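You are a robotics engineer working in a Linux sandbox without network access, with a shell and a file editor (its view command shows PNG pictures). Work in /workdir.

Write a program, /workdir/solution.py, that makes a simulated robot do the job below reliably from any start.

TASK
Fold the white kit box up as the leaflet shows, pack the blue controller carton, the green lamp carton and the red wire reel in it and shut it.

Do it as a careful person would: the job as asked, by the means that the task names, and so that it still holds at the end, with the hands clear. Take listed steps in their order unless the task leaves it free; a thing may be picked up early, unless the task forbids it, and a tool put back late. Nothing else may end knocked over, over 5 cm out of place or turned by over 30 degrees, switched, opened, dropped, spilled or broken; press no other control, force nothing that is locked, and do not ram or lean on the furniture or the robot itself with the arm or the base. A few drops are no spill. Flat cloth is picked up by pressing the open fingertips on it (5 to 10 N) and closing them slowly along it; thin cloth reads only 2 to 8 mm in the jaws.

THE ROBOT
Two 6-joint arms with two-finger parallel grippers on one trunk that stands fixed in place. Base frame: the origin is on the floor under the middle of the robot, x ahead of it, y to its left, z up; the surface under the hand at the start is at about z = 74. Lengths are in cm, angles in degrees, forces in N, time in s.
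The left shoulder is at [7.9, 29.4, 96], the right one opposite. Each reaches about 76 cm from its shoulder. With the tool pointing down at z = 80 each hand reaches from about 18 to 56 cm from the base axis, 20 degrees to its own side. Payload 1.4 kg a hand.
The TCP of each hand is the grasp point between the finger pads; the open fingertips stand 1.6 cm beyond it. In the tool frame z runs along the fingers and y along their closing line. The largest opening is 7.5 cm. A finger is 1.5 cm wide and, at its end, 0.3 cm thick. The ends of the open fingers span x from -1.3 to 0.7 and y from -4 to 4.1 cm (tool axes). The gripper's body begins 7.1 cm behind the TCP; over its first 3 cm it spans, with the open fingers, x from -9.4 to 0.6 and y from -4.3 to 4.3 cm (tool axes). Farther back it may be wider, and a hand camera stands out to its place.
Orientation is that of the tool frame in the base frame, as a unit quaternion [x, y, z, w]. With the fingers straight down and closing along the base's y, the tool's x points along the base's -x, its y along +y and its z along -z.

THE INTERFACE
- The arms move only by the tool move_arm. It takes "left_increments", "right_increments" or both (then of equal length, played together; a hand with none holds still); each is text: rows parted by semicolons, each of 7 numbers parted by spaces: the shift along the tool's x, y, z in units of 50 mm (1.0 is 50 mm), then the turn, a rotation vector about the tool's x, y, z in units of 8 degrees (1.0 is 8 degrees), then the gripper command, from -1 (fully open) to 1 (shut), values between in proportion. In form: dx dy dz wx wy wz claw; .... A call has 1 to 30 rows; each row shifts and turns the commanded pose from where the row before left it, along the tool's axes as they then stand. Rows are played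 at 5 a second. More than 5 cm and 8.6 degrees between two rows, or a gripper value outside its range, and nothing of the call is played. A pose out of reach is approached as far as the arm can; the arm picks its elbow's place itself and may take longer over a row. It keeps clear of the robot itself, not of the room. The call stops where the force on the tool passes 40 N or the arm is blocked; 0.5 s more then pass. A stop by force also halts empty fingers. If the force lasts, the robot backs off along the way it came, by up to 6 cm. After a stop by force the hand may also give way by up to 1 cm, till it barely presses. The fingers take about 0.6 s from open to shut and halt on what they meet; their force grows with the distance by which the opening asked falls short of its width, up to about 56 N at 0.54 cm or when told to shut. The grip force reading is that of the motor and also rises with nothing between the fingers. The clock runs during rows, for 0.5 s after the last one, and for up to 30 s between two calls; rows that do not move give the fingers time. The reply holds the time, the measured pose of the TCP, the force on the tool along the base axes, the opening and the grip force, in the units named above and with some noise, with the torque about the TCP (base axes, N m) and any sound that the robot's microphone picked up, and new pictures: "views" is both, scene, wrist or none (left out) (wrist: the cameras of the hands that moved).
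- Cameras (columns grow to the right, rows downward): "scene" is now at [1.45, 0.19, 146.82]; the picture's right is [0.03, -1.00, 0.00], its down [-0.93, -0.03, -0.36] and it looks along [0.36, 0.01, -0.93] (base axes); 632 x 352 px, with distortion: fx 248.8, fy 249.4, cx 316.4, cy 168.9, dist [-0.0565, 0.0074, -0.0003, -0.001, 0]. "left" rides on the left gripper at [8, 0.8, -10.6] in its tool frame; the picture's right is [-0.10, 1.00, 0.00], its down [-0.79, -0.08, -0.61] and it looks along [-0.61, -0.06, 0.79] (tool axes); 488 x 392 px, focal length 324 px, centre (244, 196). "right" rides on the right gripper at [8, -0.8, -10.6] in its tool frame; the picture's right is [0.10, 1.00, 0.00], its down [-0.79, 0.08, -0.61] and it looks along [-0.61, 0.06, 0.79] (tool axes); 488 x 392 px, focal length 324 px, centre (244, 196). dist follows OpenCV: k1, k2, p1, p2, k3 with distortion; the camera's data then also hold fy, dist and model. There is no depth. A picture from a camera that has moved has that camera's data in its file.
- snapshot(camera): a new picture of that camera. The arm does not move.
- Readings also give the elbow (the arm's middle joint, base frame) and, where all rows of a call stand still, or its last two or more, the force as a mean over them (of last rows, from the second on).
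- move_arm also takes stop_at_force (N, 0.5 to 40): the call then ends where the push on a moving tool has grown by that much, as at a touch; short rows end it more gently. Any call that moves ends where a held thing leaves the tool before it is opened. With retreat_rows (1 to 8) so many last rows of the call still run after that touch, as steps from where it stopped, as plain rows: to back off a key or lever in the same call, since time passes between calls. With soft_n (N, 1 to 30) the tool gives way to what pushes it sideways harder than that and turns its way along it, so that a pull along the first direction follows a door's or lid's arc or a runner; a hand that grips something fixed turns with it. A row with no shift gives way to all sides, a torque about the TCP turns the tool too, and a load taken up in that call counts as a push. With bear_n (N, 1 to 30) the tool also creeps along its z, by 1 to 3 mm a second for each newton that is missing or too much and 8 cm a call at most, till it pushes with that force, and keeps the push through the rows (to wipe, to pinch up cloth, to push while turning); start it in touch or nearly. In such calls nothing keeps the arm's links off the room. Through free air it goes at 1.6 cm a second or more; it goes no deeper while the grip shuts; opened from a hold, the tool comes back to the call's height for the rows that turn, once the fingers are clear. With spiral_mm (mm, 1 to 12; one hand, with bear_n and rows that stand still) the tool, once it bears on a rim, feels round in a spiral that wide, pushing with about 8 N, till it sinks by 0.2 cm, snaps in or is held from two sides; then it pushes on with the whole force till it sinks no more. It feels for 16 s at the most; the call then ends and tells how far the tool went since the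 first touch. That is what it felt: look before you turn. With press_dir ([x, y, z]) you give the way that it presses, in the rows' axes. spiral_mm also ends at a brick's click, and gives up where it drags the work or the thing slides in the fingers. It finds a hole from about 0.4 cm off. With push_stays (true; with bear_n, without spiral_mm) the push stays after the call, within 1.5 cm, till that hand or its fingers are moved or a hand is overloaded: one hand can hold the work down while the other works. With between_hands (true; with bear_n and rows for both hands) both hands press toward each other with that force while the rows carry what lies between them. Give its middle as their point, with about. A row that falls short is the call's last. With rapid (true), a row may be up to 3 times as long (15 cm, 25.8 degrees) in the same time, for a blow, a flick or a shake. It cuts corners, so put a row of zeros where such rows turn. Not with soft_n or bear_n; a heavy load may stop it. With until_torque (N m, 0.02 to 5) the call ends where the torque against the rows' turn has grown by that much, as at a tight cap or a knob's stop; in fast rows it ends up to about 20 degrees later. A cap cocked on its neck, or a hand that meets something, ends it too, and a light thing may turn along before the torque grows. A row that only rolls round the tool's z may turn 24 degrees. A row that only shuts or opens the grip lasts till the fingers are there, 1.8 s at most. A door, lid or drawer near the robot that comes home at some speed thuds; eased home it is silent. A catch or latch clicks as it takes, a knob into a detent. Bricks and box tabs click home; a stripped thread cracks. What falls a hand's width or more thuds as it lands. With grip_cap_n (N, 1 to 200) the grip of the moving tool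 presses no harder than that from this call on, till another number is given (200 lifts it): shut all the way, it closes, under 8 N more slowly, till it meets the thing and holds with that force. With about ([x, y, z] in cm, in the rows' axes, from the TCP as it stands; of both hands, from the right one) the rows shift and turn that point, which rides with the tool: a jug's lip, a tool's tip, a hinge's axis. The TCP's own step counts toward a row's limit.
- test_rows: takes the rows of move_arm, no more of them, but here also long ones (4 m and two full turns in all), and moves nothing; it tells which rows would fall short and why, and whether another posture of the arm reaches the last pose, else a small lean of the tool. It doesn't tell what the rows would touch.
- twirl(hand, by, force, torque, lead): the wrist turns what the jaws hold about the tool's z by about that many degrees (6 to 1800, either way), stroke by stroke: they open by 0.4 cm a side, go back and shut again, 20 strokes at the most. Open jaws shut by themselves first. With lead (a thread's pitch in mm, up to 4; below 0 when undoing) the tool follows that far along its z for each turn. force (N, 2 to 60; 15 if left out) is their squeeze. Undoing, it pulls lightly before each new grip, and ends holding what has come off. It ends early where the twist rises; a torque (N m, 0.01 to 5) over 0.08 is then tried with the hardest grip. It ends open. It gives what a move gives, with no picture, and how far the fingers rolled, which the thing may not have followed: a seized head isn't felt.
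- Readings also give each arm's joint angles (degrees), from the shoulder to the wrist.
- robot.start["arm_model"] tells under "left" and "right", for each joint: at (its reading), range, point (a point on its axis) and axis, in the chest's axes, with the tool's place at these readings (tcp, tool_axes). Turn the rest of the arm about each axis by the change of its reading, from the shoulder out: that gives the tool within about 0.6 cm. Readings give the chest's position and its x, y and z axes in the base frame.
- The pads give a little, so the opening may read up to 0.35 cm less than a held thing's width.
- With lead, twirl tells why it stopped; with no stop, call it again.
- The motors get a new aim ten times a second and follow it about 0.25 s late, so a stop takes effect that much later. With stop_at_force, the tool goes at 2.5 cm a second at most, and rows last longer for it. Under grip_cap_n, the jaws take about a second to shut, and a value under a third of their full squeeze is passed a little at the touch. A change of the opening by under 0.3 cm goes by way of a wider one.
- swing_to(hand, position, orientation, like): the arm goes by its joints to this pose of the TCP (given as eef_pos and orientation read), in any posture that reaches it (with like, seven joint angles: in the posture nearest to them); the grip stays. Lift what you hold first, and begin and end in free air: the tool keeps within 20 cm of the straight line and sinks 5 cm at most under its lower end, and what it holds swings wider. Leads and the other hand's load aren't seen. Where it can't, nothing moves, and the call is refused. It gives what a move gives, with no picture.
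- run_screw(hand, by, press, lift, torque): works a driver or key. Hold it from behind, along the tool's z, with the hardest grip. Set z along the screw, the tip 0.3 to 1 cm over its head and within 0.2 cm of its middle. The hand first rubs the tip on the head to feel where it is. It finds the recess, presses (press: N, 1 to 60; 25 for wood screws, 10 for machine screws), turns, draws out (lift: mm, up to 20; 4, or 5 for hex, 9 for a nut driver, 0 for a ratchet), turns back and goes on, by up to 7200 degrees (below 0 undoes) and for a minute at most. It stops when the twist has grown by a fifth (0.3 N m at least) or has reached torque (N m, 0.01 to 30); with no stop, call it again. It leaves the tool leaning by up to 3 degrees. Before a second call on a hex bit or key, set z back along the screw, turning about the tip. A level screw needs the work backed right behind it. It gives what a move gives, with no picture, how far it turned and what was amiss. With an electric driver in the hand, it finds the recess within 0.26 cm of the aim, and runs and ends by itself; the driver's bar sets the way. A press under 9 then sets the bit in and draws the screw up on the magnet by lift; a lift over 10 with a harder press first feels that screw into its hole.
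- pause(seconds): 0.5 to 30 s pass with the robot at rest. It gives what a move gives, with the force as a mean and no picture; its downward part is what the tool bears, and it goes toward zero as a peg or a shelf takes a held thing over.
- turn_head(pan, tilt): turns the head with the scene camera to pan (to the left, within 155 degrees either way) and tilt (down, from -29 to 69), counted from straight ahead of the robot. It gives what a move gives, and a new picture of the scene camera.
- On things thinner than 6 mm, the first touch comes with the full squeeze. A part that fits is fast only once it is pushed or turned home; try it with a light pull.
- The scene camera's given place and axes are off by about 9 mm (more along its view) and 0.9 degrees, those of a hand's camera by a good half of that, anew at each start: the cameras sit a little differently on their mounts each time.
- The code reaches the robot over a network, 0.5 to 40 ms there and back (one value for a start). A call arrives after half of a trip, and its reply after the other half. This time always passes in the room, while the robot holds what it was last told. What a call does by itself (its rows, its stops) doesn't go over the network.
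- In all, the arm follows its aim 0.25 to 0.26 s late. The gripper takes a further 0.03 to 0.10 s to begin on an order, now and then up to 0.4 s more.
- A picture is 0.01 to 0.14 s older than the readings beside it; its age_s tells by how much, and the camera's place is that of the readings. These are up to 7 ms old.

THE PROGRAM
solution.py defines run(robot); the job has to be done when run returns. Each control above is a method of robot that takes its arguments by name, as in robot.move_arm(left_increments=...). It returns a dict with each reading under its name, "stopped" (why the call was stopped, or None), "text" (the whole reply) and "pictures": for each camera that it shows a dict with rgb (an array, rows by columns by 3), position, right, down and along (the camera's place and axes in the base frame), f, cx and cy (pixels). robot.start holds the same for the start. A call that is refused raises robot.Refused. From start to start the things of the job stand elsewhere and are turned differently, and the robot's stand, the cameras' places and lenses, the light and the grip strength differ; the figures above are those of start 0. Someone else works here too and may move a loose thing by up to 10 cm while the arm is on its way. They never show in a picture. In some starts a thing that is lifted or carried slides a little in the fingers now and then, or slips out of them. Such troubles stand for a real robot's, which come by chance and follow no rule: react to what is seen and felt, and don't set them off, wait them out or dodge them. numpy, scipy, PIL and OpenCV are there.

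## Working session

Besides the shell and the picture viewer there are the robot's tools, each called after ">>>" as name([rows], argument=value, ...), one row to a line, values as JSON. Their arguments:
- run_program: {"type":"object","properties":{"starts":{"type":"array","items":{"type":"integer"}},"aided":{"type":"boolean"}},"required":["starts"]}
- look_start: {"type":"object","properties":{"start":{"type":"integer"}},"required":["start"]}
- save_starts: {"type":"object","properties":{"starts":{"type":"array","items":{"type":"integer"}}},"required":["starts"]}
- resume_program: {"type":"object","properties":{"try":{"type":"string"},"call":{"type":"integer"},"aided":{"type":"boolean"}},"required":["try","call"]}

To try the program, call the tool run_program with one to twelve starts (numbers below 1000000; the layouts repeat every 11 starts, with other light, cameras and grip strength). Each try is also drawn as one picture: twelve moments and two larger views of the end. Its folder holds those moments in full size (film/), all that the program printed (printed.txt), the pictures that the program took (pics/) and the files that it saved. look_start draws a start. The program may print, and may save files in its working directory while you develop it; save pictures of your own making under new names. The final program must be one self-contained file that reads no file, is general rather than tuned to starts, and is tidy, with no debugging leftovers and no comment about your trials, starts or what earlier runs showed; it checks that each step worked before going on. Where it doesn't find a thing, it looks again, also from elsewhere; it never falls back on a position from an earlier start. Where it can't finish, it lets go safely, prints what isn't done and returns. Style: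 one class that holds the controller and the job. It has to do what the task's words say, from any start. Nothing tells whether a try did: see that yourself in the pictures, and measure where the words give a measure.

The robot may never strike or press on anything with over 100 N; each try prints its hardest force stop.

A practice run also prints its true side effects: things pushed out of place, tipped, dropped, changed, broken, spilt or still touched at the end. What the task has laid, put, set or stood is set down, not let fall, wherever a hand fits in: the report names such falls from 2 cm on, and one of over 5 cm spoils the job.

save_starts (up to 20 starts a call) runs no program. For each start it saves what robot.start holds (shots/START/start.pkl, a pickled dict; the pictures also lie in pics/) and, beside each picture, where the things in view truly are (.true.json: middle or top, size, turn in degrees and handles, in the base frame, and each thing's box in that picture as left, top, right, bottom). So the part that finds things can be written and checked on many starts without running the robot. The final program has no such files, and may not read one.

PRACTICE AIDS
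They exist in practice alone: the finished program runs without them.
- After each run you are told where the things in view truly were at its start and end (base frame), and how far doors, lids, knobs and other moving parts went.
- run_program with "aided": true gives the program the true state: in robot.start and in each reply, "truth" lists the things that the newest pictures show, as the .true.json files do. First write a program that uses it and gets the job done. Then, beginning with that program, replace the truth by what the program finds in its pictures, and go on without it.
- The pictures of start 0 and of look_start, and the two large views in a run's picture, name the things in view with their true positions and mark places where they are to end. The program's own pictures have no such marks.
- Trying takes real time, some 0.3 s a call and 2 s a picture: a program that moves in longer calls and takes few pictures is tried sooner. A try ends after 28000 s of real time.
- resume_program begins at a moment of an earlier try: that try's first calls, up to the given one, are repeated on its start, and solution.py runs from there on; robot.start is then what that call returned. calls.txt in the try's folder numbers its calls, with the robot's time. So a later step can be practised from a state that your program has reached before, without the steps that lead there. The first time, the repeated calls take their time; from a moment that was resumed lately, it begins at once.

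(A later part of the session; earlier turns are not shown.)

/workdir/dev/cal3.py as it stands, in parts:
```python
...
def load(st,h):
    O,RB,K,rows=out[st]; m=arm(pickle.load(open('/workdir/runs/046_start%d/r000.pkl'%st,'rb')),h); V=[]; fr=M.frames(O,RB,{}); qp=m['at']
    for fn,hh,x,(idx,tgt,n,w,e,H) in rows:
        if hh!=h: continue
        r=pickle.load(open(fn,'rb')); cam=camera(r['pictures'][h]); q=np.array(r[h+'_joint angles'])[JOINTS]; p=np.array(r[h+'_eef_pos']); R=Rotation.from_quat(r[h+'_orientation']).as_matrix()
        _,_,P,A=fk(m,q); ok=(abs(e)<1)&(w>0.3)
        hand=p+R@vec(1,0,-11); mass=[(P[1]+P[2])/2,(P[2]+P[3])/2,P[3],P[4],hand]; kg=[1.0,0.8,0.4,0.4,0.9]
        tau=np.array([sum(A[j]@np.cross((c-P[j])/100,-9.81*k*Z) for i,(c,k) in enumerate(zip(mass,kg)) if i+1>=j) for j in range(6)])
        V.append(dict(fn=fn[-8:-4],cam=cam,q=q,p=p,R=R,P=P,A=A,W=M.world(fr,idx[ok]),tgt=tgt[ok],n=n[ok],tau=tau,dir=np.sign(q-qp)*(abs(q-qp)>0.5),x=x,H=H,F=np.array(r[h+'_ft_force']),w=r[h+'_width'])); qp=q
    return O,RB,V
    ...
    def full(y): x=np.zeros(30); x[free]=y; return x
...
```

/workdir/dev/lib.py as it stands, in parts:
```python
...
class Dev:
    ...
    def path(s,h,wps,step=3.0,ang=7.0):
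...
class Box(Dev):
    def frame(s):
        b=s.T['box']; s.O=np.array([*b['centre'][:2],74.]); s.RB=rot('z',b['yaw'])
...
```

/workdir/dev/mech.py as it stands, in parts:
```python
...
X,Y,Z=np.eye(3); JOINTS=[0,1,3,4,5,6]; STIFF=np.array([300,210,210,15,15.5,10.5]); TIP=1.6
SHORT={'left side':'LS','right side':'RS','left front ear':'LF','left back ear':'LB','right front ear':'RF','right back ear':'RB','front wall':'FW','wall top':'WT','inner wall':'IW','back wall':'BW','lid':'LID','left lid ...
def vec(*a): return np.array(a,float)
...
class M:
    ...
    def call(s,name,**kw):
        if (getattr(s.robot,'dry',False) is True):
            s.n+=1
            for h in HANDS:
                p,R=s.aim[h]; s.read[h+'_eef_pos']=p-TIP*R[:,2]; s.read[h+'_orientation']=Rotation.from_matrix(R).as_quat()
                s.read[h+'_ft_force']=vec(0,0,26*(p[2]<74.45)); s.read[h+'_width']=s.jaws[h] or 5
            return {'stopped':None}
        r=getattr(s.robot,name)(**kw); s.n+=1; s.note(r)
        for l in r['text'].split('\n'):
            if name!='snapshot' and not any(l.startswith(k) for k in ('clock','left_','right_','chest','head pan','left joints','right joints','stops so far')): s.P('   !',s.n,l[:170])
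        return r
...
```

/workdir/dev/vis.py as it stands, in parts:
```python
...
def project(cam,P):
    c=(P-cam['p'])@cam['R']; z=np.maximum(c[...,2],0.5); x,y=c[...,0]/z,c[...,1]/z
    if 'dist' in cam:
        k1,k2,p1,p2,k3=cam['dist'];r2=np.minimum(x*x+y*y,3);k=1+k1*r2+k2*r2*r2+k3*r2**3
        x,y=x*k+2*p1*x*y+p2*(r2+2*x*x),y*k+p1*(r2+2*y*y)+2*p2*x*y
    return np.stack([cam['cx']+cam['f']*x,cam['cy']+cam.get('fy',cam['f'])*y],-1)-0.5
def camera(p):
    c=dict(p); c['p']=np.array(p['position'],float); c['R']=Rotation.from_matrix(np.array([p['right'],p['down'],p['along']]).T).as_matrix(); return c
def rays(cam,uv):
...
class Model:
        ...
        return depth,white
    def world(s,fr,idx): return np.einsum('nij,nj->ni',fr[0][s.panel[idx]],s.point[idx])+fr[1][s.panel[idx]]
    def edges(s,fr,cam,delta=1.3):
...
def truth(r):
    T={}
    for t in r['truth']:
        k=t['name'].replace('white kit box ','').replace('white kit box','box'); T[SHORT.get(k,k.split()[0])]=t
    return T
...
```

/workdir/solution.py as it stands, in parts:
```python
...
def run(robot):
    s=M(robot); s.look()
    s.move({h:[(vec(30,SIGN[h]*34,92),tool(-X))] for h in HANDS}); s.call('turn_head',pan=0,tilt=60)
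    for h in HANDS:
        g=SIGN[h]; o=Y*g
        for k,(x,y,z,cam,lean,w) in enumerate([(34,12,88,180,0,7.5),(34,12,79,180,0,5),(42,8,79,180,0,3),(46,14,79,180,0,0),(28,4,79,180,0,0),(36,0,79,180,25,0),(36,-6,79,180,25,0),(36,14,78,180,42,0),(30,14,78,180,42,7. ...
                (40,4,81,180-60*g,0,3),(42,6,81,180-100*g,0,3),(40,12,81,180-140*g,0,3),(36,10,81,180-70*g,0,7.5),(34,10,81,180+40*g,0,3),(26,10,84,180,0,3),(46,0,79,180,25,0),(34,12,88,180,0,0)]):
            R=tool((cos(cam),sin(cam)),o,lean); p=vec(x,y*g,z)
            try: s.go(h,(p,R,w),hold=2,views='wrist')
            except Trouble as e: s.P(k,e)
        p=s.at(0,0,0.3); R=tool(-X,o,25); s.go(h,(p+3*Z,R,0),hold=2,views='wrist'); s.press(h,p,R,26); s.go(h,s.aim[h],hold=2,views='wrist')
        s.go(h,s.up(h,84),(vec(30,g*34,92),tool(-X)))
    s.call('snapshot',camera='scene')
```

View /workdir/tmp/a.png

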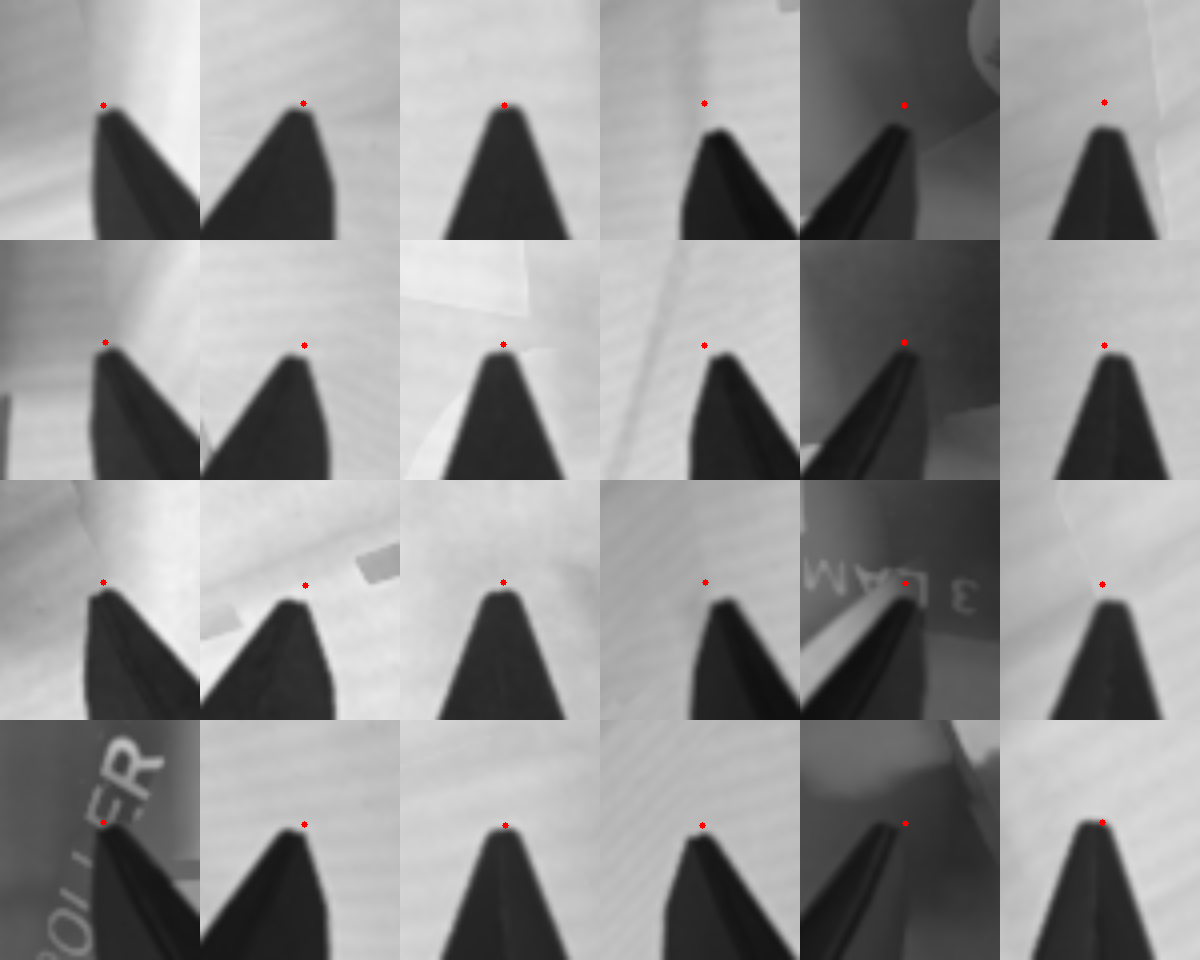

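```bash
cd /workdir; python3 - <<'E'
import pickle,glob,numpy as np,sys,cv2
sys.path.insert(0,'dev')
from vis import *
for f in ['shots/%d/start.pkl'%i for i in range(11)]+glob.glob('runs/046_*/r003.pkl')+glob.glob('runs/046_*/r030.pkl'):
    r=pickle.load(open(f,'rb'))
    import json
    for h,p in r['pictures'].items():
        cam=camera(p); 
        try: T=truth(r) if r.get('truth') else truth({'truth':(lambda j:j if isinstance(j,list) else j['things'])(json.load(open(glob.glob(f.replace('start.pkl','pics/*%s.true.json'%h))[0])))})
        except Exception as e: print(f,e); continue
        if 'box' not in T or (h!='scene' and 'shots' in f): continue
        def col(c,rad):
            uv=project(cam,np.array(c)+rad*np.random.uniform(-1,1,(200,3))*[1,1,0]).astype(int); ok=(uv>=0).all(1)&(uv<cam['rgb'].shape[1::-1]).all(1)
            return np.median(cam['rgb'][uv[ok,1],uv[ok,0]],0) if ok.sum()>100 else None
        w=col(T['box']['centre'],6)
        if w is None: continue
        s='%s %s white %s'%(f[:17],h[0],w)
        for k in ('blue','green'):
            if k in T:
                c=col(T[k]['centre'],1.5)
                if c is not None: s+=' %s %s'%(k,(c/w).round(2))
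        print(s)
E
```

```text
shots/0/start.pkl s white [234. 212. 190.] blue [0.31 0.42 0.71] green [0.61 0.67 0.52]
shots/1/start.pkl s white [173.  164.  154.5] blue [0.64 0.72 0.99] green [0.43 0.68 0.5 ]
shots/2/start.pkl s white [157.  146.5 134.5] blue [0.41 0.59 0.98] green [0.27 0.53 0.36]
shots/3/start.pkl s white [191. 181. 170.] blue [0.14 0.14 0.18] green [0.21 0.36 0.24]
shots/4/start.pkl s white [221.  201.  177.5] blue [0.4  0.52 0.75] green [0.43 0.51 0.38]
shots/5/start.pkl s white [226. 213. 192.] blue [0.28 0.41 0.76] green [0.16 0.26 0.17]
shots/6/start.pkl s white [204.5 184.5 168.5] blue [0.4  0.54 0.91] green [0.38 0.66 0.46]
shots/7/start.pkl s white [255. 247. 229.] blue [0.15 0.15 0.17] green [0.38 0.56 0.43]
shots/8/start.pkl s white [171. 158. 145.] blue [0.7  0.77 1.01] green [0.34 0.5  0.36]
shots/9/start.pkl s white [238. 221. 205.] blue [0.27 0.38 0.64] green [0.38 0.65 0.51]
shots/10/start.pk s white [188. 144. 117.] blue [0.84 0.87 0.97] green [0.59 0.5  0.38]
runs/046_start2/r l white [191.  174.5 157. ]
runs/046_start14/ l white [165.5 162.  150.5] blue [0.28 0.46 0.89]
runs/046_start0/r l white [192. 183. 167.] blue [0.5  0.6  0.85] green [0.06 0.05 0.05]
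runs/046_start17/ l white [208. 193. 179.] blue [0.12 0.19 0.37]
runs/046_start14/ r white [212. 194. 175.] green [0.2  0.33 0.24]
```

```bash
cd /workdir; mkdir -p src; cat > src/a_head.py <<'E'
"""Fold the white kit box, pack the two cartons and the reel, and shut the lid.

Lengths are in cm, angles in degrees, forces in N. A pose is the place of the point between the
fingertips together with the tool's axes. The box frame has its origin on the table under the
middle of the floor, x toward the right side and y toward the lid.
"""
from types import SimpleNamespace

import cv2
import numpy as np
from scipy.ndimage import map_coordinates
from scipy.optimize import least_squares
from scipy.spatial.transform import Rotation

X, Y, Z = np.eye(3)
TABLE = 74.0

HANDS = ('left', 'right')
SIDE = {'left': 1, 'right': -1}
OTHER = {'left': 'right', 'right': 'left'}
JOINTS = [0, 1, 3, 4, 5, 6]  # the readings that belong to real joints
STIFFNESS = np.array([300, 210, 210, 15, 15.5, 10.5])  # N m / rad
TIP = 1.6  # from the TCP to the fingertips
OPEN = 7.5
# Likely size of an arm's errors: joint offsets, place and turn of its base and of its camera.
ARM_ERRORS = np.repeat([2.0, 0.9, 1.0, 0.5, 0.4], [6, 3, 3, 3, 3])
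HEAD_ERRORS = np.repeat([0.8, 0.6], 3)

CARD = 0.3
SLOT = (2.9, 6.55, -6.12, -5.67)  # the floor's slots: x from, x to (on both sides), y from, y to
BLUE, GREEN, REEL = 'blue controller carton', 'green lamp carton', 'red wire reel'
ITEMS = {BLUE: (7.6, 5.2), GREEN: (7.0, 3.8), REEL: (4.8, 4.8)}
ITEM_HEIGHT = 1.8


class Trouble(Exception):
    """A step cannot be carried out."""


def vec(*values):
    return np.array(values, float)


def norm(v):
    return np.linalg.norm(v)


def unit(v):
    return np.asarray(v, float) / norm(v)


def sin(angle):
    return np.sin(np.radians(angle))


def cos(angle):
    return np.cos(np.radians(angle))


def wrap(angle):
    return (angle + 180) % 360 - 180


def heading(v):
    return np.degrees(np.arctan2(v[1], v[0]))


def level(angle):
    """The horizontal direction with this heading."""
    return vec(cos(angle), sin(angle), 0)


def raised(out, angle):
    """The horizontal direction `out`, lifted by an angle."""
    return cos(angle) * out + sin(angle) * Z


def turn(axis, angle):
    x, y, z = unit(axis)
    skew = np.array([[0, -z, y], [z, 0, -x], [-y, x, 0]])
    return np.eye(3) + sin(angle) * skew + (1 - cos(angle)) * skew @ skew


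def to_rotvec(R):
    return np.degrees(Rotation.from_matrix(R).as_rotvec())


def from_rotvec(w):
    return turn(w, norm(w)) if np.any(w) else np.eye(3)


def tool(camera, toward=X, lean=0):
    """Axes of a tool that points down, its camera on one side, its wrist leaning one way."""
    x = level(heading(camera))
    return turn(np.cross(Z, toward), lean) @ np.stack([x, np.cross(x, Z), -Z], 1)


def forward(arm, q):
    """Pose of an arm at these joint angles, with a point and the axis of each joint."""
    R, t, points, axes = np.eye(3), np.zeros(3), [], []
    for point, axis, angle in zip(arm.point, arm.axis, q - arm.at):
        points.append(R @ point + t)
        axes.append(R @ axis)
        step = turn(axis, angle)
        t = t + R @ (point - step @ point)
        R = R @ step
    return R @ arm.tip + t, R @ arm.axes, np.array(points), np.array(axes)


def jacobian(tip, points, axes):
    return np.vstack([np.cross(axes, tip - points).T, axes.T])


def inverse(arm, p, R, q):
    """Joint angles near q that give this pose, or None."""
    weight = np.repeat([1.0, 20.0], 3)
    last = np.inf
    for _ in range(40):
        tip, axes, *joints = forward(arm, q)
        miss = np.r_[p - tip, np.radians(to_rotvec(R @ axes.T))] * weight
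        if norm(miss) < 0.01 or abs(last - norm(miss)) < 0.01 * norm(miss):
            break
        last = norm(miss)
        J = jacobian(tip, *joints) * weight[:, None]
        step = np.degrees(np.linalg.solve(J.T @ J + 0.3 * np.eye(6), J.T @ miss))
        q = np.clip(q + step * min(1, 20 / abs(step).max()), arm.low, arm.high)
    return q if norm(miss) < 0.1 else None


def with_errors(arm, errors):
    """The arm as it really is, given its errors in the order of ARM_ERRORS."""
    R, base = from_rotvec(errors[9:12]), arm.point[0]
    shift = base + errors[6:9] - R @ base
    return SimpleNamespace(
        at=arm.at - errors[:6], low=arm.low, high=arm.high, point=arm.point @ R.T + shift,
        axis=arm.axis @ R.T, tip=R @ arm.tip + shift, axes=R @ arm.axes,
        eye=arm.eye + errors[12:15], eye_axes=from_rotvec(errors[15:18]) @ arm.eye_axes)


def camera_of(picture):
    axes = np.array([picture['right'], picture['down'], picture['along']]).T
    lens = np.array([[picture['f'], 0, picture['cx'] - 0.5],
                     [0, picture.get('fy', picture['f']), picture['cy'] - 0.5], [0, 0, 1]])
    return SimpleNamespace(
        rgb=np.asarray(picture['rgb'], np.float32), p=vec(*picture['position']), lens=lens,
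        R=Rotation.from_matrix(axes).as_matrix(), dist=vec(*picture.get('dist', [0] * 5)))


def placed(view, p, R):
    return SimpleNamespace(**{**vars(view), 'p': p, 'R': R})


def nudged(view, change):
    return placed(view, view.p + change[:3], from_rotvec(change[3:]) @ view.R)


def project(view, points):
    local = (points - view.p) @ view.R
    x, y = np.moveaxis(local[..., :2] / np.maximum(local[..., 2:], 0.5), -1, 0)
    k1, k2, p1, p2, k3 = view.dist
    r2 = np.minimum(x * x + y * y, 3)
    k = 1 + r2 * (k1 + r2 * (k2 + r2 * k3))
    bent = np.stack([x * k + 2 * p1 * x * y + p2 * (r2 + 2 * x * x),
                     y * k + 2 * p2 * x * y + p1 * (r2 + 2 * y * y)], -1)
    return bent * np.diag(view.lens)[:2] + view.lens[:2, 2]


def rays(view, pixels):
    """Directions through these pixels, one unit long along the camera's axis."""
    flat = cv2.undistortPoints(np.asarray(pixels, float).reshape(-1, 1, 2), view.lens, view.dist)
    return np.c_[flat[:, 0], np.ones(len(flat))] @ view.R.T


def on_plane(view, pixels, z):
    d = rays(view, pixels)
    return view.p + d * (z - view.p[2]) / np.minimum(d[:, 2:], -0.01)


def grid(x0, x1, y0, y1, z, step):
    x, y = np.meshgrid(np.arange(x0, x1, step), np.arange(y0, y1, step), indexing='ij')
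    return np.stack([x, y, np.full_like(x, z)], -1)


def resample(view, image, points, border=0):
    pixels = project(view, points).astype(np.float32)
    return cv2.remap(image, pixels, None, cv2.INTER_LINEAR, borderValue=border)


def blank_panels():
    """Each panel of the flat blank: parent, a point of its crease, its way out, its outline."""
    def whole(*half):
        return list(half) + [(-x, y) for x, y in half[::-1]]

    def ear(way, end):
        return [(x, way * y) for x, y in
                ((8.95, 6.3), (13.6, 6.3), (13.6, 10.15), (12.6, end), (8.95, end))]

    panels = {
        'floor': (None, None, None, whole((8.65, -6.65), (8.65, 6.65))),
        'front wall': ('floor', -6.65 * Y, -Y, whole((8.78, -6.65), (8.78, -11.75))),
        'wall top': ('front wall', -11.75 * Y, -Y, whole((8.35, -11.75), (8.35, -12.45))),
        'inner wall': ('wall top', -12.45 * Y, -Y, whole((8.35, -12.45), (8.1, -17.3))),
        'back wall': ('floor', 6.65 * Y, Y, whole((8.65, 6.65), (8.65, 11.75))),
        'lid': ('back wall', 11.75 * Y, Y, whole((8.25, 11.75), (8.25, 24))),
        'flap': ('lid', 24 * Y, Y, whole((7.68, 24), (6.52, 28.2)))}
    right_half = {
        'side': ('floor', 8.65 * X, X, [(8.65, -6.3), (13.8, -6.3), (13.8, 6.3), (8.65, 6.3)]),
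        'front ear': ('side', -6.3 * Y, -Y, ear(-1, 12.25)),
        'back ear': ('side', 6.3 * Y, Y, ear(1, 12.1)),
        'wing': ('lid', 8.25 * X, X, [(8.25, 12.3), (9.1, 12.5), (9.9, 13.07), (10.9, 14.2),
                                      (11.95, 15.95), (12.5, 17.05), (12.5, 21.6), (8.25, 23.25)]),
        'tab': ('inner wall', -17.3 * Y, -Y,
                [(3.05, -17.3), (6.47, -17.3), (6.4, -17.6), (3.12, -17.6)])}
    for side, flip in (('right ', vec(1, 1, 1)), ('left ', vec(-1, 1, 1))):
        for name, (parent, crease, out, outline) in right_half.items():
            parent = side + parent if parent == 'side' else parent
            panels[side + name] = (parent, crease * flip, out * flip, outline * flip[:2])
    return panels


def blank_edges(panels):
    """The bounding planes of each panel, and points along all edges of both its faces."""
    x0, x1, y0, y1 = SLOT
    slots = [vec((s * x0, y0), (s * x1, y0), (s * x1, y1), (s * x0, y1)) for s in (1, -1)]
    planes, samples = [], []
    for index, (parent, _, _, outline) in enumerate(panels.values()):
        corners = np.array(outline)
        normals = np.array([unit((y, -x, 0)) for x, y in np.roll(corners, -1, 0) - corners])
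        normals *= np.sign(((corners - corners.mean(0)) * normals[:, :2]).sum(1))[:, None]
        planes.append((np.vstack([normals, Z, -Z]),
                       np.r_[(corners * normals[:, :2]).sum(1), CARD / 2, CARD / 2]))
        for loop in [corners] + ([] if parent else slots):
            for a, b in zip(loop, np.roll(loop, -1, 0)):
                count = max(1, int(norm(b - a) / 0.35))
                samples += [(index, *(a + (b - a) * (k + 0.5) / count), z, *unit(b - a), 0)
                            for k in range(count) for z in (CARD / 2, -CARD / 2)]
    samples = np.array(samples)
    return planes, samples[:, 0].astype(int), samples[:, 1:4], samples[:, 4:]


PANELS = blank_panels()
NAMES = list(PANELS)
CREASES = [name for name in NAMES if name != 'floor' and not name.endswith('tab')]
PLANES, EDGE_PANEL, EDGE_POINT, EDGE_WAY = blank_edges(PANELS)


def panel_frames(box, bend):
    """Rotations and shifts that take the flat panels to a box at (x, y, yaw) with these bends."""
    frames = {'floor': (turn(Z, box[2]), vec(box[0], box[1], TABLE + CARD / 2))}
    for name in NAMES[1:]:
        parent, crease, out, _ = PANELS[name]
        R, t = frames[parent]
        step = turn((out[1], -out[0], 0), bend.get(name, 0))
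        frames[name] = R @ step, t + R @ (crease - step @ crease)
    return tuple(np.array(part) for part in zip(*frames.values()))


def edge_points(frames, which, ahead=0.0):
    panel, flat = EDGE_PANEL[which], EDGE_POINT[which] + ahead * EDGE_WAY[which]
    return np.einsum('nij,nj->ni', frames[0][panel], flat) + frames[1][panel]


def cast(frames, origin, directions):
    """How far each ray goes till it meets the box, and whether it meets a white face there."""
    depth, white = np.full(len(directions), 1e4), np.zeros(len(directions), bool)
    for index, (R, t, (normals, offsets)) in enumerate(zip(*frames, PLANES)):
        start, way = (origin - t) @ R, directions @ R
        slope = way @ normals.T + 1e-12
        reach = (offsets - normals @ start) / slope
        entries = np.where(slope < 0, reach, -1e4)
        entry = entries.max(1)
        hit = (entry < np.where(slope > 0, reach, 1e4).min(1)) & (entry < depth) & (entry > 0)
        face = entries.argmax(1) >= len(offsets) - 2
        if index == 0:
            x, y, _ = (start + entry[:, None] * way).T
            face &= ~((SLOT[0] < abs(x)) & (abs(x) < SLOT[1]) & (SLOT[2] < y) & (y < SLOT[3]))
        depth[hit], white[hit] = entry[hit], face[hit]
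    return depth, white


def visible_edges(frames, view, which):
    """Those edge points where the view should show white ending, their pixels and normals."""
    points = edge_points(frames, which)
    pixels, depth = project(view, points), (points - view.p) @ view.R[:, 2]
    keep = (depth > 3) & (pixels > 4).all(1) & (pixels < vec(*view.mask.shape[::-1]) - 5).all(1)
    keep[keep] = view.mask[pixels[keep, 1].astype(int), pixels[keep, 0].astype(int)] == 0
    which, pixels, depth = which[keep], pixels[keep], depth[keep]
    if not len(which):
        return which, pixels, pixels
    way = project(view, edge_points(frames, which, 0.05)) - pixels
    normals = way[:, ::-1] * [1, -1] / (np.linalg.norm(way, axis=1, keepdims=True) + 1e-9)
    probes = pixels + vec(0.2, 1.3, -0.2, -1.3)[:, None, None] * normals
    far, white = (part.reshape(4, -1) for part in cast(frames, view.p, rays(view, probes)))
    keep = (white[0] == white[1]) & (white[2] == white[3]) & (white[0] != white[2])
    keep &= abs(np.minimum(far[0], far[2]) - depth) < 0.5
    normals[white[0]] *= -1
    return which[keep], pixels[keep], normals[keep]


def find_edges(view, pixels, normals, reach):
    """How far along each normal white really ends, in pixels, and how clearly (0 to 1)."""
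    steps = np.arange(-np.ceil(reach) - 2, np.ceil(reach) + 2.1, 0.5)
    line = pixels[:, None] + steps[:, None] * normals[:, None]
    aside = 1.5 * normals[:, None, ::-1] * [1, -1]
    profile = np.mean([map_coordinates(view.white, (line + k * aside).T[::-1], order=1,
                                       mode='nearest').T for k in (-1, 0, 1)], 0)
    inside, outside, drop = profile[:, :-8], profile[:, 8:], profile[:, 2:-6] - profile[:, 6:-2]
    steps, line, rows = steps[4:-4], line[:, 4:-4], np.arange(len(pixels))
    contrast = np.clip((inside - outside) / (abs(inside) + abs(outside) + 8), 0, 1)
    score = contrast ** 2 * np.sqrt(np.maximum(drop, 0)) * np.exp(-0.5 * (steps / reach) ** 2)
    score *= map_coordinates(view.mask, line.T[::-1], order=0, cval=1).T == 0
    best = np.clip(score.argmax(1), 1, len(steps) - 2)
    for _ in range(3):
        climb = np.argmax([drop[rows, best + k] + 1e-6 * (k == 0) for k in (-1, 0, 1)], 0) - 1
        best = np.clip(best + climb, 1, len(steps) - 2)
    a, b, c = (drop[rows, best + k] for k in (-1, 0, 1))
    shift = steps[best] + 0.25 * np.clip((c - a) / np.maximum(2 * b - a - c, 1e-3), -1, 1)
    return shift, np.where(score.max(1) > 0.3, contrast[rows, best], 0)


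E
cat > src/b_motion.py <<'E'
class KitBoxPacker:
    """Controller of both arms and all cameras, and the steps of the job."""

    def __init__(self, robot):
        self.robot = robot
        self.read = dict(robot.start)
        self.nominal = {hand: self.read_arm(hand) for hand in HANDS}
        self.arm = dict(self.nominal)
        self.head = np.zeros(6)
        self.q, self.sent = {}, {}
        for hand in HANDS:
            self.resync(hand)
        self.jaws = {hand: OPEN for hand in HANDS}
        self.heard = ''
        self.colours, self.tips, self.sightings = {}, {}, []
        self.box = None
        self.bend = {name: 0.0 for name in CREASES}
        self.items = {}
        self.table_edge = self.leaflet = None

    # ---------------------------------------------------------------- the arms

    def read_arm(self, hand):
        model, chest = self.read['arm_model'][hand], vec(*self.read['chest position'])
        axes = Rotation.from_matrix(np.array(model['tool_axes']).T).as_matrix()
        low, high = np.array(model['range'])[JOINTS].T
        (p, R), camera = self.reading(hand), camera_of(self.read['pictures'][hand])
        return SimpleNamespace(
            at=np.array(model['at'])[JOINTS], low=low + 1, high=high - 1,
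            point=np.array(model['point'])[JOINTS] + chest,
            axis=np.array([unit(model['axis'][j]) for j in JOINTS]),
            tip=model['tcp'] + chest + TIP * axes[:, 2], axes=axes,
            eye=(camera.p - p) @ R, eye_axes=R.T @ camera.R)

    def call(self, control, **arguments):
        reply = getattr(self.robot, control)(**arguments)
        self.read.update(reply)
        self.heard += ''.join(row for row in reply['text'].split('\n') if row.startswith('heard'))
        return reply

    def reading(self, hand):
        R = Rotation.from_quat(self.read[hand + '_orientation']).as_matrix()
        return self.read[hand + '_eef_pos'] + TIP * R[:, 2], R

    def joints(self, hand):
        return np.array(self.read[hand + '_joint angles'])[JOINTS]

    def force(self, hand):
        return vec(*self.read[hand + '_ft_force'])

    def width(self, hand):
        return self.read[hand + '_width']

    def pose(self, hand):
        """Where the hand really is."""
        return forward(self.arm[hand], self.joints(hand))[:2]

    def aim(self, hand):
        """Where the hand has been told to be."""
        return forward(self.arm[hand], self.q[hand])[:2]

    def resync(self, hand):
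        """Count further rows from where the hand is, as the robot does after a stop."""
        self.q[hand], self.sent[hand] = self.joints(hand), self.reading(hand)

    def solve(self, hand, p, R):
        """Joint angles for a pose, with the elbow up, or None."""
        azimuth = heading(p - self.arm[hand].point[0])
        roll = SIDE[hand] * wrap(heading(R[:, 0]) - azimuth - 180)
        if abs(roll) > 135:
            return None
        return inverse(self.arm[hand], p, R, vec(-SIDE[hand] * azimuth, 40, 80, 45, 90, roll))

    def reachable(self, hand, poses):
        """How many of these poses the hand can take one after the other."""
        q = None
        for count, (p, R, *_) in enumerate(poses):
            q = self.solve(hand, p, R) if q is None else inverse(self.arm[hand], p, R, q)
            if q is None or abs(q[5]) > 113:
                return count
        return len(poses)

    def plan(self, hand, path, step, angle):
        """Joint angles and jaw openings, row by row, through poses (p, R) or (p, R, opening)."""
        (p, R), q, jaws, plan = self.aim(hand), self.q[hand], self.jaws[hand], []
        for to, axes, *opening in path:
            jaws = opening[0] if opening else jaws
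            swing = to_rotvec(R.T @ axes)
            count = int(max(1, np.ceil(norm(to - p) / step), np.ceil(norm(swing) / angle)))
            for part in np.arange(1, count + 1) / count:
                q = inverse(self.arm[hand], p + (to - p) * part, R @ from_rotvec(swing * part), q)
                if q is None:
                    raise Trouble(f'the {hand} hand cannot reach {to.round(1)}')
                plan.append((q, jaws))
            p, R = to, axes
        return plan

    def play(self, plans, wait=0, **options):
        """Send the planned rows. Tells whether all of them were played."""
        count = max(map(len, plans.values())) + wait
        for first in range(0, count, 30):
            texts = {}
            for hand, plan in plans.items():
                rows = []
                for index in range(first, min(first + 30, count)):
                    self.q[hand], self.jaws[hand] = plan[min(index, len(plan) - 1)]
                    (p, R), (to, axes) = self.sent[hand], forward(self.nominal[hand], self.q[hand])[:2]
                    shift = (to - TIP * axes[:, 2] - p + TIP * R[:, 2]) @ R
                    claw = np.clip(1 - 2 * self.jaws[hand] / OPEN, -1, 1)
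                    rows.append(' '.join(f'{value:.5f}' for value in
                                         (*shift / 5, *to_rotvec(R.T @ axes) / 8, claw)))
                    self.sent[hand] = to, axes
                texts[hand + '_increments'] = ';'.join(rows)
            reply = self.call('move_arm', **texts, **options)
            if reply['stopped'] or 'out of reach' in reply['text']:
                for hand in HANDS if reply['stopped'] else plans:
                    self.resync(hand)
                return False
        return True

    def move(self, paths, step=3.5, angle=7.5, **options):
        plans = {hand: self.plan(hand, path, step, angle) for hand, path in paths.items()}
        return self.play(plans, **options)

    def go(self, hand, *path, **options):
        """Take one hand through these poses; a stop on the way is trouble."""
        if not self.move({hand: path}, **options):
            raise Trouble(f'the {hand} hand was stopped: {self.read["stopped"] or "out of reach"}')

    def grip(self, hand, opening, force=200):
        self.go(hand, (*self.aim(hand), opening), wait=1 if opening else 5, grip_cap_n=force)

    def settle(self, hand, p, R):
        """Go to a pose in free air and make up for what friction leaves the hand short of it."""
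        self.go(hand, (p, R), wait=1)
        miss = p - self.pose(hand)[0]
        if norm(miss) > 0.2:
            self.go(hand, (p + 0.8 * miss * min(1, 1 / norm(miss)), R), wait=1)

    def route(self, hand, p, R, opening, height):
        """Plan the way up to this height above the table, across by the joints, and down."""
        (start, axes), top = self.aim(hand), TABLE + height
        plan = self.plan(hand, [(vec(*start[:2], max(top, start[2])), axes)], 3.5, 7.5)
        over = vec(*p[:2], max(top, p[2]))
        q0, q1 = plan[-1][0], self.solve(hand, over, R)
        if q1 is None:
            raise Trouble(f'the {hand} hand cannot reach {over.round(1)}')
        poses = [forward(self.arm[hand], q0 + (q1 - q0) * k)[:2] for k in np.linspace(0, 1, 13)]
        pace = max(max(norm(b[0] - a[0]) / 4, norm(to_rotvec(a[1].T @ b[1])) / 7.5)
                   for a, b in zip(poses, poses[1:]))
        for part in np.linspace(0, 1, int(12 * pace) + 2)[1:]:
            q = q0 + (q1 - q0) * part
            tip, axes = forward(self.arm[hand], q)[:2]
            lifted = inverse(self.arm[hand], vec(*tip[:2], max(top, tip[2])), axes, q)
            plan.append((q if lifted is None else lifted, opening))
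        for part in np.linspace(0, 1, int((over[2] - p[2]) / 3.5) + 2)[1:]:
            q = inverse(self.arm[hand], over + (p - over) * part, R, plan[-1][0])
            if q is None:
                raise Trouble(f'the {hand} hand cannot reach {p.round(1)}')
            plan.append((q, opening))
        return plan

    def travel(self, goals, height=10, **options):
        """Take each hand to its goal (p, R, opening), over everything on the table."""
        plans = {hand: self.route(hand, *goal, height) for hand, goal in goals.items()}
        if not self.play(plans, wait=1, **options):
            raise Trouble(f'a hand was stopped on its way: {self.read["stopped"] or "out of reach"}')

    def home(self, hand):
        return vec(32, 32 * SIDE[hand], TABLE + 17), tool(-X), self.jaws[hand]

    def retire(self, *hands):
        self.travel({hand: self.home(hand) for hand in hands}, grip_cap_n=200)

    def pushing(self, hand, p, R, force, contact=None):
        """The pose to ask for so that the soft arm, held back at (p, R), pushes with this force."""
        q = inverse(self.arm[hand], p, R, self.q[hand])
        if q is None:
            raise Trouble(f'the {hand} hand cannot reach {p.round(1)}')
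        _, _, *joints = forward(self.arm[hand], q)
        torques = jacobian(p if contact is None else contact, *joints)[:3].T @ force / 100
        return forward(self.arm[hand], q + np.degrees(torques / STIFFNESS))[:2]

    def press(self, hand, p, R, force, contact=None):
        """Press down on a surface at p. Returns the push that has to be asked for to get that."""
        self.go(hand, (p, R), step=0.7)
        asked = 0
        for _ in range(5):
            missing = force - self.force(hand)[2]
            if abs(missing) < 2.5:
                break
            asked += 0.7 * missing
            self.go(hand, self.pushing(hand, p, R, -asked * Z, contact), step=0.5)
            if self.pose(hand)[0][2] < p[2] - 1.3:
                raise Trouble(f'the {hand} hand finds nothing to press on')
        return asked

E
cat > src/c_vision.py <<'E'
    # ---------------------------------------------------------------- pictures

    def view(self, name):
        """A new picture, with the camera at its calibrated place and the robot masked out."""
        view = camera_of(self.call('snapshot', camera=name)['pictures'][name])
        view.name, view.given = name, (view.p, view.R)
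        view.q = None if name == 'scene' else self.joints(name)
        view.p, view.R = self.camera_pose(view, self.arm, self.head)
        view.mask = self.robot_mask(view)
        if name not in self.colours:
            self.colours[name] = self.learn_colours(view)
        wood, card = self.colours[name]
        blueness = view.rgb[..., 2] - wood[2] / wood[0] * view.rgb[..., 0]
        view.white = cv2.GaussianBlur(blueness, (0, 0), 0.6)
        view.balanced = view.rgb / card
        return view

    def camera_pose(self, view, arms, head):
        p, R = view.given
        if view.name == 'scene':
            return p + head[:3], from_rotvec(head[3:]) @ R
        nominal, arm = self.nominal[view.name], arms[view.name]
        (read, read_axes), (true, true_axes) = forward(nominal, view.q)[:2], forward(arm, view.q)[:2]
        axes = R @ nominal.eye_axes.T
        tip = true + (p - axes @ nominal.eye - read)
        axes = true_axes @ read_axes.T @ axes
        return tip + axes @ arm.eye, axes @ arm.eye_axes

    def robot_mask(self, view):
        mask = np.zeros(view.rgb.shape[:2], np.uint8)
        for hand in HANDS:
            tip, R, joints, _ = forward(self.arm[hand], self.joints(hand))
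            own, half = view.name == hand, self.width(hand) / 2
            margin = 0.35 if hand in self.tips else 1.0
            margin += 0 if own else 0.4
            solids = [[(x, y, z) for x in (1, -9.6) for y in (-6.5, 6.5) for z in (-8.3, -13)]]
            sections = ((margin, -0.5, 0.25), (-4, -4.2, 1.0), (-8.7, -9.4, 2.6))
            for way in (1, -1):
                solids += [[(x, way * (half + y), z) for z, fin, thick in pair
                            for x in (0.6 + margin, fin - margin) for y in (-margin, thick + margin)]
                           for pair in (sections[:2], sections[1:])]
            solids = [tip + np.array(solid) @ R.T for solid in solids]
            if not own:
                ball = np.vstack([np.eye(3), -np.eye(3)])
                wrist = tip - 16 * R[:, 2]
                for a, b, radius in ((wrist, tip + R @ self.arm[hand].eye, 3.2),
                                     (wrist, joints[4], 6.5), (joints[4], joints[3], 7),
                                     (joints[3], joints[2], 8), (joints[2], joints[1], 8)):
                    solids.append(np.vstack([a + radius * ball, b + radius * ball]))
            for solid in solids:
                if ((solid - view.p) @ view.R[:, 2] > 3).any():
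                    outline = cv2.convexHull(project(view, solid).astype(np.int32))
                    cv2.fillConvexPoly(mask, outline, 1)
        return mask

    @staticmethod
    def learn_colours(view):
        """The colours that this camera gives to the wood and to the white card."""
        table = grid(28, 62, -35, 35, TABLE, 0.4)
        colours = resample(view, view.rgb, table)[resample(view, view.mask, table, 1) == 0]
        colours = colours[colours[:, 0] > 40]
        if len(colours) < 200:
            raise Trouble(f'the {view.name} camera does not see the table')
        ratio = colours[:, 2] / colours[:, 0]
        split = np.mean(np.percentile(ratio, [5, 92]))
        return np.median(colours[ratio < split], 0), np.median(colours[ratio >= split], 0)

    def cardness(self, view, points):
        """From -1 for wood to 1 for card at these points, and 0 where the view cannot tell."""
        wood, card = self.colours[view.name]
        colours = resample(view, view.balanced, points)
        ratio, low = colours[..., 2] / (colours[..., 0] + 1e-3), wood[2] / wood[0] * card[0] / card[2]
        score = np.clip(2 * (ratio - low) / (1 - low) - 1, -1, 1)
        seen = (resample(view, view.mask, points, 1) == 0) & (colours[..., 0] > 0.15)
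        return (score * seen * np.where(score > 0, np.minimum(colours[..., 0] / 0.6, 1), 1)).astype(np.float32)

    # ---------------------------------------------------------------- the box

    def search_box(self, view, turns):
        """Match the box's silhouette, turned by each of these angles, all over the table."""
        step, reach = 0.5, 32
        x, y, yaw = self.box
        around = grid(x - reach, x + reach + 0.1, y - reach, y + reach + 0.1, TABLE, step)
        depth, _ = cast(panel_frames(self.box, self.bend), view.p, around.reshape(-1, 3) - view.p)
        shape = (depth < 2).reshape(around.shape[:2]).astype(np.float32)
        template = 2.5 * shape - 1.5 * cv2.dilate(shape, np.ones((11, 11)))
        seen = self.cardness(view, grid(15 - reach, 70 + reach, -40 - reach, 40 + reach, TABLE, step))
        matches = []
        for angle in turns:
            spin = cv2.getRotationMatrix2D((reach / step, reach / step), float(angle), 1)
            scores = cv2.matchTemplate(seen, cv2.warpAffine(template, spin, shape.shape), cv2.TM_CCORR)
            _, score, _, (column, row) = cv2.minMaxLoc(scores)
            matches.append((score, 15 + row * step, -40 + column * step, wrap(yaw + angle)))
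        return vec(*max(matches)[1:])

    @staticmethod
    def fit(views, box, bend, spread, reach):
        """Fit the box's edges to the views.

        The unknowns are the box's x, y and yaw, the bends, and a shift and a turn of each camera.
        `spread` is how far each may stray, `reach` how far off an edge is first looked for.
        """
        first = 3 + len(CREASES)
        prior = np.r_[box, [bend[name] for name in CREASES], np.zeros(6 * len(views))]
        state, free = prior.copy(), np.flatnonzero(spread)
        pull = np.diag(spread[free] ** -2.0)

        def unpack(x):
            cameras = [nudged(view, change) for view, change in zip(views, x[first:].reshape(-1, 6))]
            return panel_frames(x[:3], dict(zip(CREASES, x[3:first]))), cameras

        def misses(x):
            frames, cameras = unpack(x)
            return np.concatenate([((project(camera, edge_points(frames, which)) - target) * normals).sum(1)
                                   for camera, (which, target, normals, *_) in zip(cameras, matches)])

        for span in np.r_[np.geomspace(reach, 0.2, int(3 + 2 * np.sqrt(reach))), 0.2]:
            frames, cameras = unpack(state)
            matches = []
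            for camera in cameras:
                which, pixels, normals = visible_edges(frames, camera, np.arange(len(EDGE_POINT)))
                window = max(2, span * camera.lens[0, 0] / norm(camera.p - frames[1][0]))
                shift, clear = find_edges(camera, pixels, normals, window)
                matches.append((which, pixels + shift[:, None] * normals, normals, clear,
                                np.full(len(which), window)))
            which, _, _, clear, window = (np.concatenate(part) for part in zip(*matches))
            miss = misses(state)
            J = np.stack([misses(state + 0.01 * np.eye(len(state))[k]) - miss for k in free], 1) / 0.01
            for share in (0.6, 0.4, 0.25, 0.18):
                scale = np.maximum(share * window, 0.7)
                weight = clear / (1 + (miss / scale) ** 2) ** 2 / (2 * scale) ** 2
                knowledge = J.T @ (J * weight[:, None])
                change = -np.linalg.solve(knowledge + pull,
                                          J.T @ (weight * miss) + pull @ (state - prior)[free])
                state[free] += change
                miss = miss + J @ change
        good = (clear > 0.25) & (abs(miss) < 1.5)
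        return SimpleNamespace(
            box=state[:3], bend=dict(zip(CREASES, state[3:first])), cameras=unpack(state)[1],
            knowledge=knowledge, good=good, panel=EDGE_PANEL[which],
            share=good.sum() / (len(good) + 10))

    def sight_blank(self, view, slack):
        """Locate a camera against the flat blank, for the calibration; None if that fails."""
        spread = np.r_[np.zeros(3 + len(CREASES)), np.repeat([slack, 2 * slack], 3)]
        for reach in (2 * slack, slack, 3 * slack):
            fit = self.fit([view], self.box, self.bend, spread, reach)
            if fit.share > 0.7 and fit.good.sum() > 100:
                camera, R = fit.cameras[0], turn(Z, self.box[2])
                noise = np.linalg.inv(fit.knowledge + 1e-3 * np.eye(6)) + np.diag(np.repeat([0.05, 0.15], 3) ** 2)
                return SimpleNamespace(
                    name=view.name, given=view.given, q=view.q, p=(camera.p - self.at(0, 0, 0)) @ R,
                    R=R.T @ camera.R, weight=np.linalg.cholesky(np.linalg.inv(noise)).T)
        return None

    def find_tips(self, hand, views):
        """The directions, in the hand camera's axes, in which it sees its two open fingertips."""
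        brightest = cv2.GaussianBlur(np.max([view.rgb.mean(2) for view in views], 0), (0, 0), 0.7)
        camera = placed(views[0], self.nominal[hand].eye, self.nominal[hand].eye_axes)
        found = []
        for way in (1, -1):
            tip = vec(0.48, way * 3.98, 0)
            left, top = project(camera, tip).astype(int) - 45
            window = brightest[top:top + 100, left:left + 90]
            dark, light = np.percentile(window, [2, 60])
            _, labels = cv2.connectedComponents((window < (dark + light) / 2).astype(np.uint8))
            rows, columns = np.nonzero(np.isin(labels, labels[-1]) & (labels > 0))
            if light > 2.2 * dark and len(rows) and rows.min() > 0:
                pixel = left + columns[rows <= rows.min() + 2].mean(), top + rows.min()
                found.append((tip, rays(camera, [pixel])[0] @ camera.R))
        return found

    def calibrate(self):
        """Work out the errors of the arms and cameras from pictures of the flat blank."""
        stations = ((0, 6, 15, 0, 0), (-6, 9, 8, 0, 35), (5, 5, 10, -70, 0), (-4, 0, 9, 30, -10),
                    (3, 8, 11, -125, 5), (2, -3, 8, 0, 22), (-8, 4, 12, -35, 12))
        sightings = [self.sight_blank(self.view('scene'), 1.0)]
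        for hand in HANDS:
            side, shoulder = SIDE[hand], self.arm[hand].point[0] * [1, 1, 0] + TABLE * Z
            middle = self.at(0, 3, 0) - shoulder
            middle = shoulder + middle * min(1, 44 / norm(middle))
            views = []
            for x, y, z, roll, lean in stations:
                goal = middle + (x, side * y, z), tool(level(180 + side * roll), side * Y, lean), OPEN
                if self.reachable(hand, [goal]) and goal[0][0] < self.leaflet - 14:
                    self.travel({hand: goal}, height=8)
                    views.append(self.view(hand))
            self.retire(hand)
            found = [self.sight_blank(view, 0.8 if self.sightings else 1.8) for view in views]
            if sum(sighting is not None for sighting in found) < 3:
                raise Trouble(f'the {hand} camera does not make out the blank')
            sightings += found
            self.tips[hand] = self.find_tips(hand, views)
        self.sightings.append((self.box, [sighting for sighting in sightings if sighting]))
        self.adjust()

    def adjust(self):
        """Choose the errors, and the places of the blank, that fit all sightings best."""
        spread = np.r_[ARM_ERRORS, ARM_ERRORS, HEAD_ERRORS, [5, 5, 8] * len(self.sightings)]

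        def unpack(x):
            x = x * spread
            arms = {hand: with_errors(self.nominal[hand], errors)
                    for hand, errors in zip(HANDS, x[:36].reshape(2, 18))}
            boxes = [box + change for (box, _), change in zip(self.sightings, x[42:].reshape(-1, 3))]
            return arms, x[36:42], boxes

        def misses(x):
            arms, head, boxes = unpack(x)
            parts = [x]
            for box, (_, sightings) in zip(boxes, self.sightings):
                origin, axes = vec(*box[:2], TABLE), turn(Z, box[2])
                for seen in sightings:
                    p, R = self.camera_pose(seen, arms, head)
                    miss = np.r_[p - origin - axes @ seen.p, to_rotvec(R @ (axes @ seen.R).T)]
                    parts.append(seen.weight @ miss)
            for hand, arm in arms.items():
                for tip, direction in self.tips[hand]:
                    local = (tip - arm.eye) @ arm.eye_axes
                    parts.append((local - local[2] * direction)[:2] / 0.04)
            return np.concatenate(parts)

        best = least_squares(misses, np.zeros(len(spread)), loss='soft_l1', f_scale=2.5, max_nfev=25).x
        self.arm, self.head, boxes = unpack(best)
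        self.box = boxes[-1]

    def at(self, x, y, z):
        """A point of the box frame in the base frame."""
        return vec(*self.box[:2], TABLE) + self.way(vec(x, y, z))

    def way(self, direction):
        return turn(Z, self.box[2]) @ direction

    def best_bend(self, views, name, angles):
        """That angle of a crease for which the views show the most of its panels' edges."""
        moving = {name}
        for panel, (parent, *_) in PANELS.items():
            if parent in moving:
                moving.add(panel)
        which = np.flatnonzero(np.isin(EDGE_PANEL, [NAMES.index(panel) for panel in moving]))

        def evidence(angle):
            frames, total = panel_frames(self.box, {**self.bend, name: angle}), 0
            for view in views:
                _, pixels, normals = visible_edges(frames, view, which)
                window = max(1.5, 0.25 * view.lens[0, 0] / norm(view.p - frames[1][0]))
                shift, clear = find_edges(view, pixels, normals, window)
                total += (clear * np.exp(-0.5 * (shift / window) ** 2) - 0.3).sum()
            return total

        return max(angles, key=evidence)

    def look(self, *cameras, changed=None, moved=0.5):
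        """Find the box and its bends anew.

        `changed` names the creases just worked on, each with the range that it may now lie in;
        `moved` is how far the box may have gone.
        """
        views = [self.view(name) for name in cameras or ('scene',)]
        changed = changed or {}

        def refit(loose, moved):
            spread = np.r_[moved, moved, 4 * moved, [loose.get(name, 1.5) for name in CREASES]]
            for view in views:
                spread = np.r_[spread, np.repeat([0.03, 0.02] if view.name == 'scene' else [0.1, 0.25], 3)]
            return self.fit(views, self.box, self.bend, spread, 1.5 * moved + 0.3)

        fit = refit({}, moved)
        if fit.share < 0.5:
            if 'scene' not in cameras and cameras:
                views.append(self.view('scene'))
            self.box = self.search_box(next(view for view in views if view.name == 'scene'), range(-45, 46, 3))
            fit = max(fit, refit({}, 1.0), key=lambda result: result.share)
        self.box = fit.box
        if changed:
            for name, (low, high) in changed.items():
                self.bend[name] = self.best_bend(views, name, np.arange(low, high + 1, 3.0))
            fit = refit(dict.fromkeys(changed, 6), 0.3)
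        if fit.share < 0.4:
            raise Trouble('the box is not to be seen as expected')
        self.box, self.bend = fit.box, fit.bend
        return fit

    # ---------------------------------------------------------------- the room and the items

    def survey(self):
        """Find the blank, the table's front edge and the leaflet."""
        self.travel({hand: (vec(30, 40 * SIDE[hand], TABLE + 19), tool(-X), OPEN) for hand in HANDS},
                    height=19)
        for tilt in (60, 54, 66):
            self.call('turn_head', pan=0, tilt=tilt)
            view = self.view('scene')
            self.box = vec(40, 0, 0)
            self.box = self.search_box(view, range(0, 360, 4))
            spread = np.r_[2, 2, 5, np.zeros(len(CREASES)), HEAD_ERRORS]
            fit = self.fit([view], self.box, self.bend, spread, 1.5)
            if fit.share > 0.6:
                break
        else:
            raise Trouble('the flat blank is not to be seen')
        self.box = fit.box
        view = fit.cameras[0]
        table = grid(8, 95, -25, 25, TABLE, 0.5)
        depth, _ = cast(panel_frames(self.box, self.bend), view.p, table.reshape(-1, 3) - view.p)
        bare = cv2.erode((depth > 2).reshape(table.shape[:2]).astype(np.uint8), np.ones((5, 5))) > 0
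        seen, red = self.cardness(view, table), resample(view, view.rgb, table)[..., 0]
        wood = (seen < -0.3) & (red > 0.6 * self.colours['scene'][0][0])
        self.table_edge = table[np.argmax(wood.sum(1) > 0.5 * bare.sum(1)), 0, 0]
        upright = cv2.erode(((seen > -0.2) & bare).astype(np.uint8), np.ones((15, 7)), anchor=(3, 0))
        beyond = table[upright.any(1) & (table[:, 0, 0] > self.table_edge + 35), 0, 0]
        self.leaflet = beyond.min() if len(beyond) else 80

    def find_carton(self, view, name, height):
        """Centre and heading of a carton whose bottom is this high, from its coloured outline."""
        r, g, b = np.moveaxis(cv2.GaussianBlur(view.balanced, (0, 0), 0.6), -1, 0)
        coloured = (b > 1.45 * r + 0.02) & (b > 1.2 * g) if name == BLUE else \
            (g > 1.2 * r + 0.015) & (g > 1.15 * b)
        blobs = cv2.morphologyEx(coloured.astype(np.uint8), cv2.MORPH_CLOSE, np.ones((5, 5)))
        length, width = ITEMS[name]
        corners = np.array([(x * length / 2, y * width / 2, z * ITEM_HEIGHT)
                            for x in (1, -1) for y in (1, -1) for z in (0, 1)])
        compass = np.array([level(angle)[:2] for angle in range(0, 360, 10)]).T
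        top, found = TABLE + height + ITEM_HEIGHT, []
        for contour in cv2.findContours(blobs, cv2.RETR_EXTERNAL, cv2.CHAIN_APPROX_SIMPLE)[0]:
            outline = on_plane(view, cv2.convexHull(contour), top)[:, :2].astype(np.float32)
            x, y = outline.mean(0)
            if not (0.5 < cv2.contourArea(outline) / (length * width) < 2.2 and 12 < x < 75 and abs(y) < 55):
                continue
            extent = (outline @ compass).max(0) + 0.5 * norm(view.p - (x, y, top)) / view.lens[0, 0]

            def misses(pose):
                ends = vec(*pose[:2], TABLE + height) + corners @ turn(Z, pose[2]).T - view.p
                shadow = view.p + ends * (top - view.p[2]) / ends[:, 2:]
                return (shadow[:, :2] @ compass).max(0) - extent

            found += [least_squares(misses, (x, y, yaw), loss='soft_l1', f_scale=0.1)
                      for yaw in (0, 60, 120)]
        best = min(found, key=lambda fit: fit.cost, default=None)
        return best.x if best is not None and np.median(abs(best.fun)) < 0.35 else None

    def find_reel(self, view, height):
        """Centre of the reel whose bottom is this high: a white label inside a dark rim."""
        step = 0.12
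        table = grid(12, 70, -52, 55, TABLE + height + ITEM_HEIGHT, step)
        light = resample(view, np.sqrt(view.balanced[..., 2]), table)
        radius = np.linalg.norm(np.mgrid[-20:21, -20:21], axis=0) * step
        label, rim = (radius > 0.6) & (radius < 1.55), (radius > 1.95) & (radius < 2.3)
        compass = np.arctan2(*np.mgrid[-20:21, -20:21]) // (np.pi / 3) % 6

        def mean(zone):
            return cv2.filter2D(light, -1, (zone / zone.sum()).astype(np.float32))

        steps = np.sort([mean(label & (compass == k)) - mean(rim & (compass == k)) for k in range(6)], 0)
        score = (steps[0] + steps[1] + steps.mean(0)) / 3 / (mean(label) + 0.1)
        row, column = np.unravel_index(score.argmax(), score.shape)
        return vec(*table[row, column, :2], 0) if score[row, column] > 0.2 else None

    def find_item(self, view, name, height=0.0):
        return self.find_reel(view, height) if name == REEL else self.find_carton(view, name, height)

E
cat > dev/build.py <<'E'
import glob
open('/workdir/dev/box.py','w').write(''.join(open(f).read() for f in sorted(glob.glob('/workdir/src/*.py'))))
E
python3 dev/build.py; python3 -c "
import sys; sys.path.insert(0,'dev'); import box; print(len(box.EDGE_POINT), box.CREASES)"
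```

```text
3134 ['front wall', 'wall top', 'inner wall', 'back wall', 'lid', 'flap', 'right side', 'right front ear', 'right back ear', 'right wing', 'left side', 'left front ear', 'left back ear', 'left wing']
```

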